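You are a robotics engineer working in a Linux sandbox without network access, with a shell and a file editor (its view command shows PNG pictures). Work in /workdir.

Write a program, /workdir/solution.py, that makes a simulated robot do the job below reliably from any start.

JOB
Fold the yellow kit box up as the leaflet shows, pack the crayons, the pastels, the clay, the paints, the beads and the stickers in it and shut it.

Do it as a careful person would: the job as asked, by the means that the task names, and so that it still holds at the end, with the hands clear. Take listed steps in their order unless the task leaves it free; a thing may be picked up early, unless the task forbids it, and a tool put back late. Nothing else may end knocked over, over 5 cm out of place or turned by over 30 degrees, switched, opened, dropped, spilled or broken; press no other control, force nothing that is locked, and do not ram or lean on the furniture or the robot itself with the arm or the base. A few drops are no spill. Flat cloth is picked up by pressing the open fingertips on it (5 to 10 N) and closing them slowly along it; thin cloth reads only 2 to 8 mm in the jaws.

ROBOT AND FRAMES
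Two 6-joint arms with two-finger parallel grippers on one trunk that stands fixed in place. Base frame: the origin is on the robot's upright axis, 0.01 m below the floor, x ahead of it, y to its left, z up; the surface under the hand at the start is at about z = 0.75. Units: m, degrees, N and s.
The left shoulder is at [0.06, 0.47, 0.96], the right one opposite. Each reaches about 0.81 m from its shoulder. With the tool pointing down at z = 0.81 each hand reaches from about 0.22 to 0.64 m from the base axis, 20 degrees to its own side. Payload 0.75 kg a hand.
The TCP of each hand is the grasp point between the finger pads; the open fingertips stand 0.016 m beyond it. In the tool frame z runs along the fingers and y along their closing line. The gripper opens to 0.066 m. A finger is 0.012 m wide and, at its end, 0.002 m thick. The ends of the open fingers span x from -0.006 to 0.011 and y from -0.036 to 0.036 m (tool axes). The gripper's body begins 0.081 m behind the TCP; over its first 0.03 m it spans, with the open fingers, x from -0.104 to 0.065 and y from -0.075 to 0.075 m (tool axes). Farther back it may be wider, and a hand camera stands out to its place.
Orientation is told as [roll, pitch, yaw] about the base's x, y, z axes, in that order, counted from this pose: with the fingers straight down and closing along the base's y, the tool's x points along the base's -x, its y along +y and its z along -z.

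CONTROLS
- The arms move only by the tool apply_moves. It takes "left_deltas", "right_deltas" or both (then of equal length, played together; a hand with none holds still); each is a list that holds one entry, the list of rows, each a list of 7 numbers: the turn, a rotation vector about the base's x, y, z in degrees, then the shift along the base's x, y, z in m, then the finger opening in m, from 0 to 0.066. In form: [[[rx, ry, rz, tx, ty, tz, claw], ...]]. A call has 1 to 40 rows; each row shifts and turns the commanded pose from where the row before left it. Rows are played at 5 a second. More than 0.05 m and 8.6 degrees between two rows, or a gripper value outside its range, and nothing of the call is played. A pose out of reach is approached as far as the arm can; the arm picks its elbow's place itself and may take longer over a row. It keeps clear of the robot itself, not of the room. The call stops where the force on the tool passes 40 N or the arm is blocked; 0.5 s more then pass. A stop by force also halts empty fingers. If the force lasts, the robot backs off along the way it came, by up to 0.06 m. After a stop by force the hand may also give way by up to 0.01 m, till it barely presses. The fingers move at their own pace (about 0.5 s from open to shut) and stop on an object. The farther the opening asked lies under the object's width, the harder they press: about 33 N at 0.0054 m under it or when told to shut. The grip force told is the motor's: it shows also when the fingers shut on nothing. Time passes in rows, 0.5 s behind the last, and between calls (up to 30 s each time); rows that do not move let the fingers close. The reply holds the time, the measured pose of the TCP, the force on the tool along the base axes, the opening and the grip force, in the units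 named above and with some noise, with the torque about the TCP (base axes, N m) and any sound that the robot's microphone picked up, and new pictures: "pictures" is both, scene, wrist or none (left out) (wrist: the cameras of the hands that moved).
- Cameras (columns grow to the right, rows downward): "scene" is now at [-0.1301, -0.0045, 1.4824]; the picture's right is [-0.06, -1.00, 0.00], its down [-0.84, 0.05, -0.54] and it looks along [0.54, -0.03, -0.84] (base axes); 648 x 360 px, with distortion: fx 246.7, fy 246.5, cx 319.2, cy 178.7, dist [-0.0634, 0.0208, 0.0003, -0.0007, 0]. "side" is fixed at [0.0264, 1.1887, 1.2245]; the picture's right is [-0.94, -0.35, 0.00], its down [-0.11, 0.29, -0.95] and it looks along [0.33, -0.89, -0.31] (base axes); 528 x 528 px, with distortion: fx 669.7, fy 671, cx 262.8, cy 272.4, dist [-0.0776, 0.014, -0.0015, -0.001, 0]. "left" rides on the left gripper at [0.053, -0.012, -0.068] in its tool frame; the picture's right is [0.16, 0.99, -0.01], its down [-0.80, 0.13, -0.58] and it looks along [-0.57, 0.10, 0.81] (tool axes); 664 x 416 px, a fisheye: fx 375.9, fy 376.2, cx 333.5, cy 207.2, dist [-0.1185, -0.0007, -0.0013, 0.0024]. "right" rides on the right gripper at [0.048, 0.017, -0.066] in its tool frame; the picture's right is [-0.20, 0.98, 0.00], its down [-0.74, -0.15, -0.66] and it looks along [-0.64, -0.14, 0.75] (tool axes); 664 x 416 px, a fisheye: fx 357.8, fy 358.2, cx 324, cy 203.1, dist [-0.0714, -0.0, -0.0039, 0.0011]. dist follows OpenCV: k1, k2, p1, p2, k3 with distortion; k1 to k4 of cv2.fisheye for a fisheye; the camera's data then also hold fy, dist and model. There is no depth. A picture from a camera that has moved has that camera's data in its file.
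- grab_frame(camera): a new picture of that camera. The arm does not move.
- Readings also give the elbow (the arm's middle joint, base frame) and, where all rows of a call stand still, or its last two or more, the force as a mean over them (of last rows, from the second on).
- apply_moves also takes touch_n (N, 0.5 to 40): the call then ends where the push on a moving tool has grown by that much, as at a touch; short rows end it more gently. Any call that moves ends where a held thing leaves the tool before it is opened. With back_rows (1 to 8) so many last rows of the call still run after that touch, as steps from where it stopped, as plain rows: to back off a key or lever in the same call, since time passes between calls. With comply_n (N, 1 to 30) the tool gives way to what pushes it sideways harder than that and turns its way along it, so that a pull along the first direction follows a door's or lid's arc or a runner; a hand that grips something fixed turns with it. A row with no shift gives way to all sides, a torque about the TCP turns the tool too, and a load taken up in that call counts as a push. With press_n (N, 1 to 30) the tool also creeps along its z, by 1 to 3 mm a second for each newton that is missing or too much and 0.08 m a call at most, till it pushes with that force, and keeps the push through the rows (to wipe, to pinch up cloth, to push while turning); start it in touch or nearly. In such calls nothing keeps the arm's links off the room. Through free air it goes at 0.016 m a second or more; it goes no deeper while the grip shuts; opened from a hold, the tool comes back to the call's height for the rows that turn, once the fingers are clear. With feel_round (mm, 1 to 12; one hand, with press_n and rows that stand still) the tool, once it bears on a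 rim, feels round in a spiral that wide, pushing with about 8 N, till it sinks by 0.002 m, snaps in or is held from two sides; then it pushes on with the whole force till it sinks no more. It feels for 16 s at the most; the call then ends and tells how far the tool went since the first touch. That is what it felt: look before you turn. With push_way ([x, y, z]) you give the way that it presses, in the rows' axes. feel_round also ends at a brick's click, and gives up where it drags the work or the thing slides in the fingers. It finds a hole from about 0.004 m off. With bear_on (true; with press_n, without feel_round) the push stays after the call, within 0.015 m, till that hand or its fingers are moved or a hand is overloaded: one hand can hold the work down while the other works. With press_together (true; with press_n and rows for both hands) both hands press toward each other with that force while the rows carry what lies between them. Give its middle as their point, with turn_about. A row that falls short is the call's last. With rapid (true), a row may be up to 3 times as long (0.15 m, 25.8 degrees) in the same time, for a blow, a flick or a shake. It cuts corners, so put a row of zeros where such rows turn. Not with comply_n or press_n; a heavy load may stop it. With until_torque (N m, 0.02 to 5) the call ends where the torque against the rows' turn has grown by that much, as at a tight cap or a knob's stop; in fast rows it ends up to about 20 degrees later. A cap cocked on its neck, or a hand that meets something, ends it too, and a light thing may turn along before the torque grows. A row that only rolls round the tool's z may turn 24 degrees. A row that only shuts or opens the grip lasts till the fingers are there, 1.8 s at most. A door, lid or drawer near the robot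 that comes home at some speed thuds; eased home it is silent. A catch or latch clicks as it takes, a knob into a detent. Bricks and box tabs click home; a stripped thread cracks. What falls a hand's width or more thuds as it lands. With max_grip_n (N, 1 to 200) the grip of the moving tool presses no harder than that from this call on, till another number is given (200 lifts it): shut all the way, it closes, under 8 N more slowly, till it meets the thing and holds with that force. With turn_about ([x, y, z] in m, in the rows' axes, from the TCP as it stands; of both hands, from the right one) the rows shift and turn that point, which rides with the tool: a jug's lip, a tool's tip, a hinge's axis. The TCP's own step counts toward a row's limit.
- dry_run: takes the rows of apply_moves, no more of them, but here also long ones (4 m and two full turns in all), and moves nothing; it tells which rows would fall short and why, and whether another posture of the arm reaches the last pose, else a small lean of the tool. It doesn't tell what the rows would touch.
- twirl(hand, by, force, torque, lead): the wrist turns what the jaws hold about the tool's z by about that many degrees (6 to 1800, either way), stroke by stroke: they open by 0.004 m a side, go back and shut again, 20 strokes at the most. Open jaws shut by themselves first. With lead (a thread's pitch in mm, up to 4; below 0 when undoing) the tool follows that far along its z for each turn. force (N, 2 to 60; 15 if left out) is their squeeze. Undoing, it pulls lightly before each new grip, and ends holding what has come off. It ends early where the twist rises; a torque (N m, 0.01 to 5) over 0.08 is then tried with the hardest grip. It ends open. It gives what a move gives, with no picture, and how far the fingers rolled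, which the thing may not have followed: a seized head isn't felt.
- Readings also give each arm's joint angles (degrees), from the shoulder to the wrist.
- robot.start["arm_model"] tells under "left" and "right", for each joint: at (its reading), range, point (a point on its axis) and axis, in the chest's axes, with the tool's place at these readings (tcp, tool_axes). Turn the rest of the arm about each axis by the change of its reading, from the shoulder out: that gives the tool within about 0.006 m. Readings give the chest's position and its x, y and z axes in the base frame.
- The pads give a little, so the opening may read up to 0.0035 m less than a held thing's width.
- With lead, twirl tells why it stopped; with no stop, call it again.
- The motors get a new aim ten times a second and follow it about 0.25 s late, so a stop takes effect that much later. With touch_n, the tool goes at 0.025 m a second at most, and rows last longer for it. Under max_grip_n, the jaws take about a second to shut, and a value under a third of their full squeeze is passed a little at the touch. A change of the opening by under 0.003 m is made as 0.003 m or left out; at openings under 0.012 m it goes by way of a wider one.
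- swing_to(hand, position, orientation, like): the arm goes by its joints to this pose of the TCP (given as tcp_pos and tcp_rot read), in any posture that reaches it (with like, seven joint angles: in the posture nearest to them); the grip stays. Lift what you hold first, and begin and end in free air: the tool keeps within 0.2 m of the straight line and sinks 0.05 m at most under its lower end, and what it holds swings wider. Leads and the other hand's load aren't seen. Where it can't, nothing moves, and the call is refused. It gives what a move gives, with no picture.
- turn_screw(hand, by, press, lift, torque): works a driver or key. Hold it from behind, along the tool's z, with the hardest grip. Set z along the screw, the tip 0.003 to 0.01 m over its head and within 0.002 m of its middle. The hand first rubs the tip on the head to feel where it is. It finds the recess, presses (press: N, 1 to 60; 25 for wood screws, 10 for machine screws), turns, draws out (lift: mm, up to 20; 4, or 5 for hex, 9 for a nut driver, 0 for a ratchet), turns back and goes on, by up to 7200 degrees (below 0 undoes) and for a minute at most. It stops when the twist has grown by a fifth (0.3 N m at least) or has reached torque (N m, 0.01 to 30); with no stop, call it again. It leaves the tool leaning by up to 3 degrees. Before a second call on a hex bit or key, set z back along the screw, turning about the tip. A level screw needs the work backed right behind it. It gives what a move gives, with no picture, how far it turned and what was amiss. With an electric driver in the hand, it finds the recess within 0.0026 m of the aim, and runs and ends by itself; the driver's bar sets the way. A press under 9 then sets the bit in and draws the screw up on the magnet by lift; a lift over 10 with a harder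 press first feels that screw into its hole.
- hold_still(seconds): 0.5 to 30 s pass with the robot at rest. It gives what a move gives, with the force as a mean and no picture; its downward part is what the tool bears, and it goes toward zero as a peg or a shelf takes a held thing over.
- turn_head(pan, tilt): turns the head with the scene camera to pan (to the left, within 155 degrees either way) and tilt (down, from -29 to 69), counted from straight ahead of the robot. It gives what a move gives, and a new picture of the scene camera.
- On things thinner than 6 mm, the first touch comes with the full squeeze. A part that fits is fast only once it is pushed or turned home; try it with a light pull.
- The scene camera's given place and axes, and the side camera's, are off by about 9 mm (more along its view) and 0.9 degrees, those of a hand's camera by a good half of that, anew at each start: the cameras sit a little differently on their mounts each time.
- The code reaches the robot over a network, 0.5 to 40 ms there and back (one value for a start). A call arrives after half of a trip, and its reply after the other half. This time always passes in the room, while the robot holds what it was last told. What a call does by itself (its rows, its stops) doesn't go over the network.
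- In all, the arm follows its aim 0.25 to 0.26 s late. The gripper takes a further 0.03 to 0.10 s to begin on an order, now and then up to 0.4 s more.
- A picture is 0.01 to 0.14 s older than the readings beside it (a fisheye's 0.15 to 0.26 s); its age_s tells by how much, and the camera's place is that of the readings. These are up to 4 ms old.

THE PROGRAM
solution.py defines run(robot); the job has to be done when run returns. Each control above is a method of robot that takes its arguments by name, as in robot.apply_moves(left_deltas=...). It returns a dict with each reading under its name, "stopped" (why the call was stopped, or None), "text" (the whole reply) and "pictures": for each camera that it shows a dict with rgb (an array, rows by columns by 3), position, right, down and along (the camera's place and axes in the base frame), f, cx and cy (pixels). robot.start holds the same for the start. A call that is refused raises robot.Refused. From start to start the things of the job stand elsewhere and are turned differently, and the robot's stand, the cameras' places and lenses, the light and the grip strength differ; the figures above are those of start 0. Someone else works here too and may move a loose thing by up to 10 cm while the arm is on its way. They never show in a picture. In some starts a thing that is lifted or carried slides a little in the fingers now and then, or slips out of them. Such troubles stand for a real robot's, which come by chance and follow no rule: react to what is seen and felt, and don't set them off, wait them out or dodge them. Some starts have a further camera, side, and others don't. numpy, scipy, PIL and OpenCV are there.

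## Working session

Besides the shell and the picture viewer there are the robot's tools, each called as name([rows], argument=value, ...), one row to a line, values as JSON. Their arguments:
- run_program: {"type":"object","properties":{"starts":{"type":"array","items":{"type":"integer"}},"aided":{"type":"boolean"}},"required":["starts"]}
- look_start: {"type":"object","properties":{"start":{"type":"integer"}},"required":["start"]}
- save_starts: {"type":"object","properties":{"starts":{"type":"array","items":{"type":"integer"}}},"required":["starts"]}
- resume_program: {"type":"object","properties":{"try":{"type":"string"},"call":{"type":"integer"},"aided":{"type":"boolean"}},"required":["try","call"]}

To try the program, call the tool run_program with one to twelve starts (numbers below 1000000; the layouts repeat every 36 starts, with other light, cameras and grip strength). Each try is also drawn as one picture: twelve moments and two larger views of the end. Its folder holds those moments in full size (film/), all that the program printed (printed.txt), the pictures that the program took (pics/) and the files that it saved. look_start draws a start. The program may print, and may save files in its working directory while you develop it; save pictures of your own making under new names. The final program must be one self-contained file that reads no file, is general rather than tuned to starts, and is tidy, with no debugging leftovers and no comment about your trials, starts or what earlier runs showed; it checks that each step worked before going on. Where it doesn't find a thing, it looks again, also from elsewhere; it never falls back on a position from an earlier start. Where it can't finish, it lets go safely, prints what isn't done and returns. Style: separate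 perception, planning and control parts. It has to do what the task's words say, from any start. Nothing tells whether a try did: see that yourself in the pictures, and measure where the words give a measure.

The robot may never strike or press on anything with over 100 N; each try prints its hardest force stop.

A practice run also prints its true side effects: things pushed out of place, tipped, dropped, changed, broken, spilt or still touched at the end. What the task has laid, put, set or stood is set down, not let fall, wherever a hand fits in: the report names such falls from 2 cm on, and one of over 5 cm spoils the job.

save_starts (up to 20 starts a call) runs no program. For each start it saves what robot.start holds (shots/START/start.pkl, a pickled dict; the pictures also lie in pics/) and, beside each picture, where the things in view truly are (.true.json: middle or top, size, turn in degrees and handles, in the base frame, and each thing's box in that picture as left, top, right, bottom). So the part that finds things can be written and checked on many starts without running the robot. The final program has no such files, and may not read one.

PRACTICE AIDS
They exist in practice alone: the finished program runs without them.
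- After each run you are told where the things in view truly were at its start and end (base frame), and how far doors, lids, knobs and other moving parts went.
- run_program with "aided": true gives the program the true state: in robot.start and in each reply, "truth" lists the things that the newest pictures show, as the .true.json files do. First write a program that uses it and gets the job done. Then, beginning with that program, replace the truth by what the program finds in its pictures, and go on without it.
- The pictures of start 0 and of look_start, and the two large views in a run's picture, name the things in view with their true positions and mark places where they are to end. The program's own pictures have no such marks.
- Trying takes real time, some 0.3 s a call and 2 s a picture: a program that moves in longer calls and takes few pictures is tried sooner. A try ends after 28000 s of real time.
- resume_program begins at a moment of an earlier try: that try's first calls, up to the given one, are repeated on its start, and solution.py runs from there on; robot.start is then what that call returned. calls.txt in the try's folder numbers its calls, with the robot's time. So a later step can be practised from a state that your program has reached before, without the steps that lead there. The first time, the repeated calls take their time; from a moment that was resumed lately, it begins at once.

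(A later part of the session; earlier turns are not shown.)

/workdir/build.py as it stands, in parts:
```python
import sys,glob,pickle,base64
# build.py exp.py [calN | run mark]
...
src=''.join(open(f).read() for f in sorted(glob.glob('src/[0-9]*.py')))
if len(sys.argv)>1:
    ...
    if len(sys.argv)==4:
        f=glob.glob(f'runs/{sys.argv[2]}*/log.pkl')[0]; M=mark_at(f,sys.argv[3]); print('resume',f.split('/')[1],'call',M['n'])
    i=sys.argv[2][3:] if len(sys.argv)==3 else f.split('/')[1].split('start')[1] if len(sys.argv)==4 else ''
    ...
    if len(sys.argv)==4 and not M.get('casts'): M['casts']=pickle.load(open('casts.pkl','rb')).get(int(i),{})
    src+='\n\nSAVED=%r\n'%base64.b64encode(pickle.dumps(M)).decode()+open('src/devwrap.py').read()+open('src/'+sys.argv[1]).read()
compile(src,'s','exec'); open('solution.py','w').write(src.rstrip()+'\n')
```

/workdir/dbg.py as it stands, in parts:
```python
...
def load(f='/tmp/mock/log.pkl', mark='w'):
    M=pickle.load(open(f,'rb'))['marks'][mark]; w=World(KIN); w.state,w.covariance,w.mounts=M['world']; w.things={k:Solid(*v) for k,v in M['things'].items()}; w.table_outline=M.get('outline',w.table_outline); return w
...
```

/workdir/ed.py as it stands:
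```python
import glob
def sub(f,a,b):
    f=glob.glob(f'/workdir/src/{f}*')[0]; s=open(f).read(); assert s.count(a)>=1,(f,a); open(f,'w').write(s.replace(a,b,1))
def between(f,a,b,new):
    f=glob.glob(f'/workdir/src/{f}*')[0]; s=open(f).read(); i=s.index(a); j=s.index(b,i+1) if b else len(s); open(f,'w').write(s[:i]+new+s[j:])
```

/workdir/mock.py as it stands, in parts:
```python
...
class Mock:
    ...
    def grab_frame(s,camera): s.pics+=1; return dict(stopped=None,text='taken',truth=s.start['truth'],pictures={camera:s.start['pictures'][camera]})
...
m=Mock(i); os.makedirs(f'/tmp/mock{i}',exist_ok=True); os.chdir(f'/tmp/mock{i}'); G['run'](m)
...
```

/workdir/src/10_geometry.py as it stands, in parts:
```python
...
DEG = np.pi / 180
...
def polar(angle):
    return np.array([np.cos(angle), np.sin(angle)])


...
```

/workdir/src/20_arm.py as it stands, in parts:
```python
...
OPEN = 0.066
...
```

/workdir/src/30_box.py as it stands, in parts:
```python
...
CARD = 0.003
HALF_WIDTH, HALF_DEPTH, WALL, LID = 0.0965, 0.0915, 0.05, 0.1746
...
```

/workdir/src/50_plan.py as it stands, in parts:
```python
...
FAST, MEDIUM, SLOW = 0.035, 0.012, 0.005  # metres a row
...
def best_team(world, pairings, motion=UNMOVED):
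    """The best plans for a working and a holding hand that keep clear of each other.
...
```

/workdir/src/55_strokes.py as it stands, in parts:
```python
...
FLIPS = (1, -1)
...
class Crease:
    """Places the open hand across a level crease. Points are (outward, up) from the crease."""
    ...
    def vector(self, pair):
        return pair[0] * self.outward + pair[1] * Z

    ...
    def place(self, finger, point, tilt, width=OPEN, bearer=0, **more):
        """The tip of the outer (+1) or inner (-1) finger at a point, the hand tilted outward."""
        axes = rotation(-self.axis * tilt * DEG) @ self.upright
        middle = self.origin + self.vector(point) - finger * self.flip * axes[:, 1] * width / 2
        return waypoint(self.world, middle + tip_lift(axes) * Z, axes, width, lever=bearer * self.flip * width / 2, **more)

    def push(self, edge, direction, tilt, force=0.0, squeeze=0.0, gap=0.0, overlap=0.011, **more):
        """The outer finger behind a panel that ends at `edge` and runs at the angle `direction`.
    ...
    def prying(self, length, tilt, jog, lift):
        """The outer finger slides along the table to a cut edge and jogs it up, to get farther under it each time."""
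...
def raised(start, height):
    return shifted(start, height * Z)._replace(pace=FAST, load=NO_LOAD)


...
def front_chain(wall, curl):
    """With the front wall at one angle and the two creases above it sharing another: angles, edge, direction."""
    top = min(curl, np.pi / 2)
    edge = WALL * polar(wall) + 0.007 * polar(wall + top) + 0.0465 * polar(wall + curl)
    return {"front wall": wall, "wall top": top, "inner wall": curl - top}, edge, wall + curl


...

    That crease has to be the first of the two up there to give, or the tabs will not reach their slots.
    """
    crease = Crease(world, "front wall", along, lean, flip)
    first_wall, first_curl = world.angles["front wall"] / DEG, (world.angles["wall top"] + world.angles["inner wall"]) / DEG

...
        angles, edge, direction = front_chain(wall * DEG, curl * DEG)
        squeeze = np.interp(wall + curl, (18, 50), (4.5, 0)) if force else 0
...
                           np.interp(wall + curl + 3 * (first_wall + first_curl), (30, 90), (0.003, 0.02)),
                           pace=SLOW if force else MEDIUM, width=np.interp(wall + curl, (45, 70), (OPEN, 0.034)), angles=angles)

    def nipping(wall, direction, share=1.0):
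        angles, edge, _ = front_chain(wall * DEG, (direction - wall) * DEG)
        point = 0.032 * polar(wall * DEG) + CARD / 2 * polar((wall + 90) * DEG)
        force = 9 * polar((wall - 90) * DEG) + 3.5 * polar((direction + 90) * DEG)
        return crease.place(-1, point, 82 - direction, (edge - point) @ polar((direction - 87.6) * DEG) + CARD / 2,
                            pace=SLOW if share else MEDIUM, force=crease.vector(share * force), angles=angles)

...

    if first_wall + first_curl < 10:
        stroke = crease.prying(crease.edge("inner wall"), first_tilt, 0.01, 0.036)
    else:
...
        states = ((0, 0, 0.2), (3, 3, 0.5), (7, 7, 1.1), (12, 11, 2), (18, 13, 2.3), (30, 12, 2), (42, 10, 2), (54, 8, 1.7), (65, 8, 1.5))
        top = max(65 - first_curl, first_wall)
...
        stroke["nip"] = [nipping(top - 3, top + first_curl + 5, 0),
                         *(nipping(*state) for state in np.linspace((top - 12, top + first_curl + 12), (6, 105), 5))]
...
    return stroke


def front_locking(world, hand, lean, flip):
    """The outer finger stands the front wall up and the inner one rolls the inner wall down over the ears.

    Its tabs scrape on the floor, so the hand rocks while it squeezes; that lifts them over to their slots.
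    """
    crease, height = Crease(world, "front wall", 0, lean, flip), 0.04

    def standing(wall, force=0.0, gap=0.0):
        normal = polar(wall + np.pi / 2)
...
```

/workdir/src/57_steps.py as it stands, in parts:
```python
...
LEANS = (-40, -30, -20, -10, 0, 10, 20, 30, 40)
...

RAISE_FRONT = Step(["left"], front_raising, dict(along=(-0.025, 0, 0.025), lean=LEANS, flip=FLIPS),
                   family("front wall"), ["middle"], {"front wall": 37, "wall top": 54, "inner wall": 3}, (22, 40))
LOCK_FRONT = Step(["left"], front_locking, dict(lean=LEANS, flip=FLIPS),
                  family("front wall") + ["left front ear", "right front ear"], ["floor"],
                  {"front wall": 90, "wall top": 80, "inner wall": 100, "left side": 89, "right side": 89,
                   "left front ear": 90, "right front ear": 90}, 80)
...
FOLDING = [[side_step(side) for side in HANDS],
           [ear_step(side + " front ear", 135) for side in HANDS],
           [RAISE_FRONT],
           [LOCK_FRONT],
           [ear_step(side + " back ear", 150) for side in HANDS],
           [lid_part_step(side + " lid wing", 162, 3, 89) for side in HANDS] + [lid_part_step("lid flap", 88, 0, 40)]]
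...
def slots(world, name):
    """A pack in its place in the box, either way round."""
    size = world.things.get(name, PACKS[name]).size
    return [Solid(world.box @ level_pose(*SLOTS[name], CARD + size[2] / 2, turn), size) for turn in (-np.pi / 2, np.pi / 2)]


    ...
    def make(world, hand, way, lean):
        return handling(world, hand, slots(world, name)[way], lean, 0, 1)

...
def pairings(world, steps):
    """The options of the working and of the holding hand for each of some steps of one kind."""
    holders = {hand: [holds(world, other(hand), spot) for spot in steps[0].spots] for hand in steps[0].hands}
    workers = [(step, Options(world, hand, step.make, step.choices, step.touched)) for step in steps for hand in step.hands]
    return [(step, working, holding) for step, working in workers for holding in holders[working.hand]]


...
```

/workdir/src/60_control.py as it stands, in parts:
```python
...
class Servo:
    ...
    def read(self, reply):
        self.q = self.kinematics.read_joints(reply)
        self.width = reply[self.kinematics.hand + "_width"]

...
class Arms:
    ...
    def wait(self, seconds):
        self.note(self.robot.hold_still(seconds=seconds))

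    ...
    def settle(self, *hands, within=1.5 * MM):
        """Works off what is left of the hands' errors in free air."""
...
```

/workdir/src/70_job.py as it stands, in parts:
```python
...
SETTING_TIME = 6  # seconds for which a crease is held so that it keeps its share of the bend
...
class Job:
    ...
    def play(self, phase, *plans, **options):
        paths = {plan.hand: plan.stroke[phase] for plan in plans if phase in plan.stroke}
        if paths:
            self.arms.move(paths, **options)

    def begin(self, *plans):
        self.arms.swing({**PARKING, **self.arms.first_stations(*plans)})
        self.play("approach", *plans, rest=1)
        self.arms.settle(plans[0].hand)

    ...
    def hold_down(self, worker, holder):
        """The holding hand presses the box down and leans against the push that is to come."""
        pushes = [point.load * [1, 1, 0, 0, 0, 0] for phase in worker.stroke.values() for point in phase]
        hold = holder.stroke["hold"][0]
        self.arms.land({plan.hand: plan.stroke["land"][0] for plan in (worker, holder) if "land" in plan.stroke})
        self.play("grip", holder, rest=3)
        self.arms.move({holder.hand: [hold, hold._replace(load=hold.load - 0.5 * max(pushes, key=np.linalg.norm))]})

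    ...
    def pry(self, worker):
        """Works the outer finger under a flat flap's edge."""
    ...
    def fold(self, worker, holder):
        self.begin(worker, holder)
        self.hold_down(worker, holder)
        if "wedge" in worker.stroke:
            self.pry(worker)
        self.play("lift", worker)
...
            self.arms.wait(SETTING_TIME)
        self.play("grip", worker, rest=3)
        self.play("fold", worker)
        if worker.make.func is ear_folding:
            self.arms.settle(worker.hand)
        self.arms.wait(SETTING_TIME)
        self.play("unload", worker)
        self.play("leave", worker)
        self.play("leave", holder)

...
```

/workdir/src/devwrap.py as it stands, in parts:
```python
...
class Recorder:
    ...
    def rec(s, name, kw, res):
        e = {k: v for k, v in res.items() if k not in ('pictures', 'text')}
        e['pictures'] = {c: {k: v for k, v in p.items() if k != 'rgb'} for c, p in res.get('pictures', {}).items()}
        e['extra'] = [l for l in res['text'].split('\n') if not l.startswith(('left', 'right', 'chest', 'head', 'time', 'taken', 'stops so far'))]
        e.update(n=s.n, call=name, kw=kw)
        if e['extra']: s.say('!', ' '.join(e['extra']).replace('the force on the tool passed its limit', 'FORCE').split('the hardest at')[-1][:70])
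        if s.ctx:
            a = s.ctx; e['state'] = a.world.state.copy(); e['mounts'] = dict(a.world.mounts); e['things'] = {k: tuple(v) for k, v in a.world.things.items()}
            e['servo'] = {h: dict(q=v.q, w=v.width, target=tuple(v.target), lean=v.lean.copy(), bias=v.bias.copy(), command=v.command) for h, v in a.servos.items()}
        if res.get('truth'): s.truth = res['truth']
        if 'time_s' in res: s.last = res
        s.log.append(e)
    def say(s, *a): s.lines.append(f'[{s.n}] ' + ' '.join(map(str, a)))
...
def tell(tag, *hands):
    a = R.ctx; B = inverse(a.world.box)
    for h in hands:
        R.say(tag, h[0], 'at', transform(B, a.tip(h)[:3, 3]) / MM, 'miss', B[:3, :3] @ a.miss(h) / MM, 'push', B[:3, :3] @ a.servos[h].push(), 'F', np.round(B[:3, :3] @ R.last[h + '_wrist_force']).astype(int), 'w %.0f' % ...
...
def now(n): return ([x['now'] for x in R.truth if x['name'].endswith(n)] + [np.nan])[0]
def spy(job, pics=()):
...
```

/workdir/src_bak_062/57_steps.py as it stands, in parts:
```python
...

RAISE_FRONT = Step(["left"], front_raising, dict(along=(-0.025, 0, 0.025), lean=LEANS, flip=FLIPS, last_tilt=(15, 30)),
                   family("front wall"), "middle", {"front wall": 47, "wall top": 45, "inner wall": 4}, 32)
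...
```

```bash
cd /workdir && python3 - <<'EOF'
from ed import *
between('55','def front_raising','def front_locking','''def front_raising(world, hand, along, lean, flip, first_tilt=12):
    """Pries up the end of the front flaps, nips the crease at the front wall's top and pulls that wall up by the inner one.

    That crease has to be the first of the two up there to give, or the tabs will not reach their slots.
    """
    crease = Crease(world, "front wall", along, lean, flip)
    first_wall, first_curl = world.angles["front wall"] / DEG, (world.angles["wall top"] + world.angles["inner wall"]) / DEG

    def lifting(wall, curl, force=0.0, gap=0.0):
        angles, edge, direction = front_chain(wall * DEG, curl * DEG)
        squeeze = np.interp(wall + curl, (18, 50), (4.5, 0)) if force else 0
        return crease.push(edge, direction, first_tilt, force, squeeze, gap,
                           np.interp(wall + curl + 3 * (first_wall + first_curl), (30, 90), (0.003, 0.02)),
                           pace=SLOW if force else MEDIUM, width=np.interp(wall + curl, (45, 70), (OPEN, 0.034)), angles=angles)

    def nipping(wall, direction, share=1.0):
        angles, edge, _ = front_chain(wall * DEG, (direction - wall) * DEG)
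        point = 0.032 * polar(wall * DEG) + CARD / 2 * polar((wall + 90) * DEG)
        force = 9 * polar((wall - 90) * DEG) + 3.5 * polar((direction + 90) * DEG)
        return crease.place(-1, point, 82 - direction, (edge - point) @ polar((direction - 87.6) * DEG) + CARD / 2,
                            pace=SLOW if share else MEDIUM, force=crease.vector(share * force), angles=angles)

    def pulling(wall, direction, force=0.0, width=0.0):
        return crease.place(0, WALL * polar(wall * DEG) + 0.015 * polar(direction * DEG), 90 - direction, width, pace=SLOW if force else MEDIUM,
                            force=crease.vector(force * polar(direction * DEG)), angles=front_chain(wall * DEG, (direction - wall) * DEG)[0])

    if first_wall + first_curl < 10:
        stroke = crease.prying(crease.edge("inner wall"), first_tilt, 0.01, 0.036)
    else:
        near = lifting(first_wall, first_curl, gap=0.015) if first_curl < 42 else pulling(first_wall, first_wall + first_curl, width=0.036)
        stroke = {"approach": [raised(near, 0.055), near]}
    if first_curl < 42:
        states = ((0, 0, 0.2), (3, 3, 0.5), (7, 7, 1.1), (12, 11, 2), (18, 13, 2.3), (30, 12, 2), (42, 10, 2), (54, 8, 1.7), (65, 8, 1.5))
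        top = max(65 - first_curl, first_wall)
        stroke["lift"] = [lifting(min(first_wall + wall, top), first_curl + curl, force) for wall, curl, force in states]
        stroke["nip"] = [nipping(top - 3, top + first_curl + 5, 0),
                         *(nipping(*state) for state in np.linspace((top - 12, top + first_curl + 12), (6, 105), 5))]
    gripped = (4, 100) if "nip" in stroke else (first_wall, first_wall + first_curl)
    stroke["grip"] = [pulling(*gripped)]
    stroke["fold"] = [pulling(*state, 4) for state in np.linspace(gripped, (58, 113), 6)[1:]]
    stroke["unload"] = [pulling(48, 103), pulling(36, 92)] + [pulling(36, 92, width=0.036)] * 3
    stroke["leave"] = [raised(stroke["unload"][-1], 0.055)]
    return stroke


''')
sub('57','dict(along=(-0.025, 0, 0.025), lean=LEANS, flip=FLIPS, last_tilt=(15, 30)),','dict(along=(-0.025, 0, 0.025), lean=LEANS, flip=FLIPS),')
between('70','''        self.play("grip", worker, rest=3)
        self.play("lift", worker)''','        self.play("unload", worker)','''        self.play("lift", worker)
        if "nip" in worker.stroke:
            self.play("nip", worker)
            self.arms.wait(SETTING_TIME)
        self.play("grip", worker, rest=3)
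        self.play("fold", worker)
        if worker.make.func is ear_folding:
            self.arms.settle(worker.hand)
        self.arms.wait(SETTING_TIME)
''')
s=open('build.py').read()
s=s.replace("M=dict(pickle.load(open(f,'rb'))['marks'][sys.argv[3]],name=sys.argv[3]);","M=mark_at(f,sys.argv[3]);")
s=s.replace("src=''.join","""def mark_at(f,name):
    P=pickle.load(open(f,'rb'))
    if name in P['marks']: return dict(P['marks'][name],name=name)
    n=int(name); k,M=[(k,m) for k,m in P['marks'].items() if m['n']<=n][-1]; L={e['n']:e for e in P['log']}
    e=[L[j] for j in sorted(L) if j<=n and 'time_s' in L[j]][-1]; S=L[n]['servo'] if L[n] is not e else {h:dict(v,q=L[n+1]['servo'][h]['q'],w=L[n+1]['servo'][h]['w']) for h,v in e['servo'].items()}
    return dict(M,name=k,n=n,world=(L[n+1]['state'],*M['world'][1:]),things=L[n+1].get('things',M['things']),servo={h:dict(v,width=v['w']) for h,v in S.items()})
src=''.join""",1)
open('build.py','w').write(s)
s=open('src/devwrap.py').read()
s=s.replace("e['mounts'] = dict(a.world.mounts)","e['mounts'] = dict(a.world.mounts); e['things'] = {k: tuple(v) for k, v in a.world.things.items()}")
open('src/devwrap.py','w').write(s)
EOF
cat > src/e17.py <<'EOF'
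def experiment(a, w):
    j = spy(Job(a), ())
    w.locked = list(LOCK_FRONT.outcome)
    _, step, W, H = best_team(w, pairings(w, [FOLDING[5][1]]))
    move = a.move
    def told(paths, *p, **k):
        move(paths, *p, **k)
        if 'right' in paths and ON: tell('', 'right'); R.grab_frame(camera='right'); R.say('wing', now('right lid wing'))
    a.move = told; ON = []
    j.begin(W, H); j.hold_down(W, H); ON.append(1)
    j.pry(W); j.play('lift', W)
EOF
python3 build.py e17.py 066_start56 367 && python3 mock.py 56
```

```text
resume 066_start56 call 367
ok time 42 calls 23 pics 16
```

resume_program(try="066_start56", call=367, aided=true)

```text
start 56: the program ran to its end; ended at 921 s after 56 calls; force stops 0; side effects: kit box lid is still touched; picture: runs/067_start56/film.png
truly, at the start (base frame, m): yellow kit box middle [0.361, -0.043, 0.739], turned 153.0 degrees; crayons middle [0.273, 0.444, 0.746], turned 61.0 degrees; yellow kit box inside top [0.36, -0.044, 0.74], turned 153.0 degrees; pastels middle [0.626, -0.38, 0.747], turned -55.0 degrees; clay middle [0.513, 0.419, 0.749], turned 107.0 degrees; paints middle [0.651, -0.174, 0.746], turned -61.0 degrees; beads middle [0.41, -0.449, 0.748], turned -64.0 degrees; stickers middle [0.273, 0.293, 0.745], turned 165.0 degrees; yellow kit box left back ear middle [0.415, -0.202, 0.739], turned to 0.0 degrees (shut 90.0, open 0.0); yellow kit box back wall middle [0.307, -0.146, 0.739], turned to -0.0 degrees (shut 90.0, open 0.0); yellow kit box left side middle [0.469, -0.098, 0.739], turned to 0.0 degrees (shut 90.0, open 0.0); yellow kit box left lid wing middle [0.354, -0.3, 0.739], turned to 0.0 degrees (shut 90.0, open 0.0); yellow kit box lid middle [0.256,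 -0.246, 0.739], turned to -0.0 degrees (shut 90.0, open 0.0); yellow kit box right front ear middle [0.306, 0.118, 0.739], turned to -0.0 degrees (shut 90.0, open 0.0); yellow kit box right back ear middle [0.199, -0.09, 0.739], turned to 0.0 degrees (shut 90.0, open 0.0); yellow kit box right lid wing middle [0.155, -0.197, 0.739], turned to 0.0 degrees (shut 90.0, open 0.0)
truly, at the end (base frame, m): yellow kit box middle [0.382, 0.153, 0.739], turned -168.0 degrees; crayons middle [0.273, 0.444, 0.746], turned 61.0 degrees; yellow kit box inside top [0.382, 0.151, 0.74], turned -168.0 degrees; pastels middle [0.626, -0.38, 0.747], turned -55.0 degrees; clay middle [0.513, 0.419, 0.749], turned 107.0 degrees; paints middle [0.651, -0.174, 0.746], turned -61.0 degrees; beads middle [0.41, -0.449, 0.748], turned -64.0 degrees; stickers middle [0.273, 0.293, 0.745], turned 165.0 degrees; yellow kit box back wall middle [0.405, 0.038, 0.739], turned to -0.0 degrees (shut 90.0, open 0.0); yellow kit box right lid wing middle [0.319, -0.096, 0.739], turned to 0.0 degrees (shut 90.0, open 0.0); yellow kit box lid middle [0.427, -0.071, 0.739], turned to 0.0 degrees (shut 90.0, open 0.0); yellow kit box left back ear middle [0.467, 0.079, 0.764], turned to 88.4 degrees (shut 90.0, open 0.0); yellow kit box right back ear middle [0.332, 0.052, 0.764], turned to 89.5 degrees (shut 90.0, open 0.0); yellow kit box lid flap middle [0.447, -0.169, 0.754], turned to 48.0 degrees (shut 90.0, open 0.0); yellow kit box left lid wing middle [0.515, -0.056, 0.758], turned to 100.5 degrees (shut 90.0, open 0.0); yellow kit box left side middle [0.477, 0.172, 0.764], turned to 88.8 degrees (shut 90.0, open 0.0)
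truly, parts that move: yellow kit box left back ear turns from 90 (shut) to 0 (open) degrees: 0 at the start, -27.9 to 150.2 on the way, 88.4 at the end; yellow kit box back wall turns from 90 (shut) to 0 (open) degrees: -0 at the start, -0.4 to 0.1 on the way, -0 at the end; yellow kit box left side turns from 90 (shut) to 0 (open) degrees: 0 at the start, 0 to 146.8 on the way, 88.8 at the end; yellow kit box left lid wing turns from 90 (shut) to 0 (open) degrees: 0 at the start, 0 to 170.2 on the way, 100.5 at the end; yellow kit box lid turns from 90 (shut) to 0 (open) degrees: -0 at the start, -0 to 0.2 on the way, 0 at the end; yellow kit box right front ear turns from 90 (shut) to 0 (open) degrees: -0 at the start, -28.8 to 132.5 on the way, 89.6 at the end; yellow kit box right back ear turns from 90 (shut) to 0 (open) degrees: 0 at the start, -28.7 to 152.8 on the way, 89.5 at the end; yellow kit box right lid wing turns from 90 (shut) to 0 (open) degrees: 0 at the start, 0 to 3.4 on the way, 0 at the end
```

```bash
cd /workdir && ls src && wc -l src/*.py && ls runs | tail -20
```

```text
10_geometry.py
20_arm.py
30_box.py
40_vision.py
45_estimate.py
46_locate.py
47_things.py
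50_plan.py
55_strokes.py
57_steps.py
60_control.py
65_watch.py
70_job.py
base0.py
devwrap.py
e1.py
e10.py
e11.py
e12.py
e13.py
e14.py
e15.py
e16.py
e17.py
e2.py
e3.py
e4.py
e5.py
e6.py
e7.py
e8.py
e9.py
kin0.py
   111 src/10_geometry.py
   109 src/20_arm.py
    80 src/30_box.py
   197 src/40_vision.py
   214 src/45_estimate.py
    90 src/46_locate.py
   121 src/47_things.py
   193 src/50_plan.py
   393 src/55_strokes.py
   236 src/57_steps.py
   199 src/60_control.py
   135 src/65_watch.py
   307 src/70_job.py
    38 src/base0.py
   108 src/devwrap.py
    30 src/e1.py
    25 src/e10.py
    19 src/e11.py
    10 src/e12.py
    22 src/e13.py
    15 src/e14.py
     3 src/e15.py
    12 src/e16.py
    11 src/e17.py
    41 src/e2.py
    18 src/e3.py
    22 src/e4.py
    21 src/e5.py
    14 src/e6.py
    12 src/e7.py
    17 src/e8.py
    27 src/e9.py
    27 src/kin0.py
  2877 total
061_start3
061_start4
061_start5
062_start2
062_start22
062_start32
062_start41
062_start47
062_start57
064_start57
065_start2
066_start2
066_start22
066_start32
066_start41
066_start48
066_start50
066_start56
066_start66
067_start56
```

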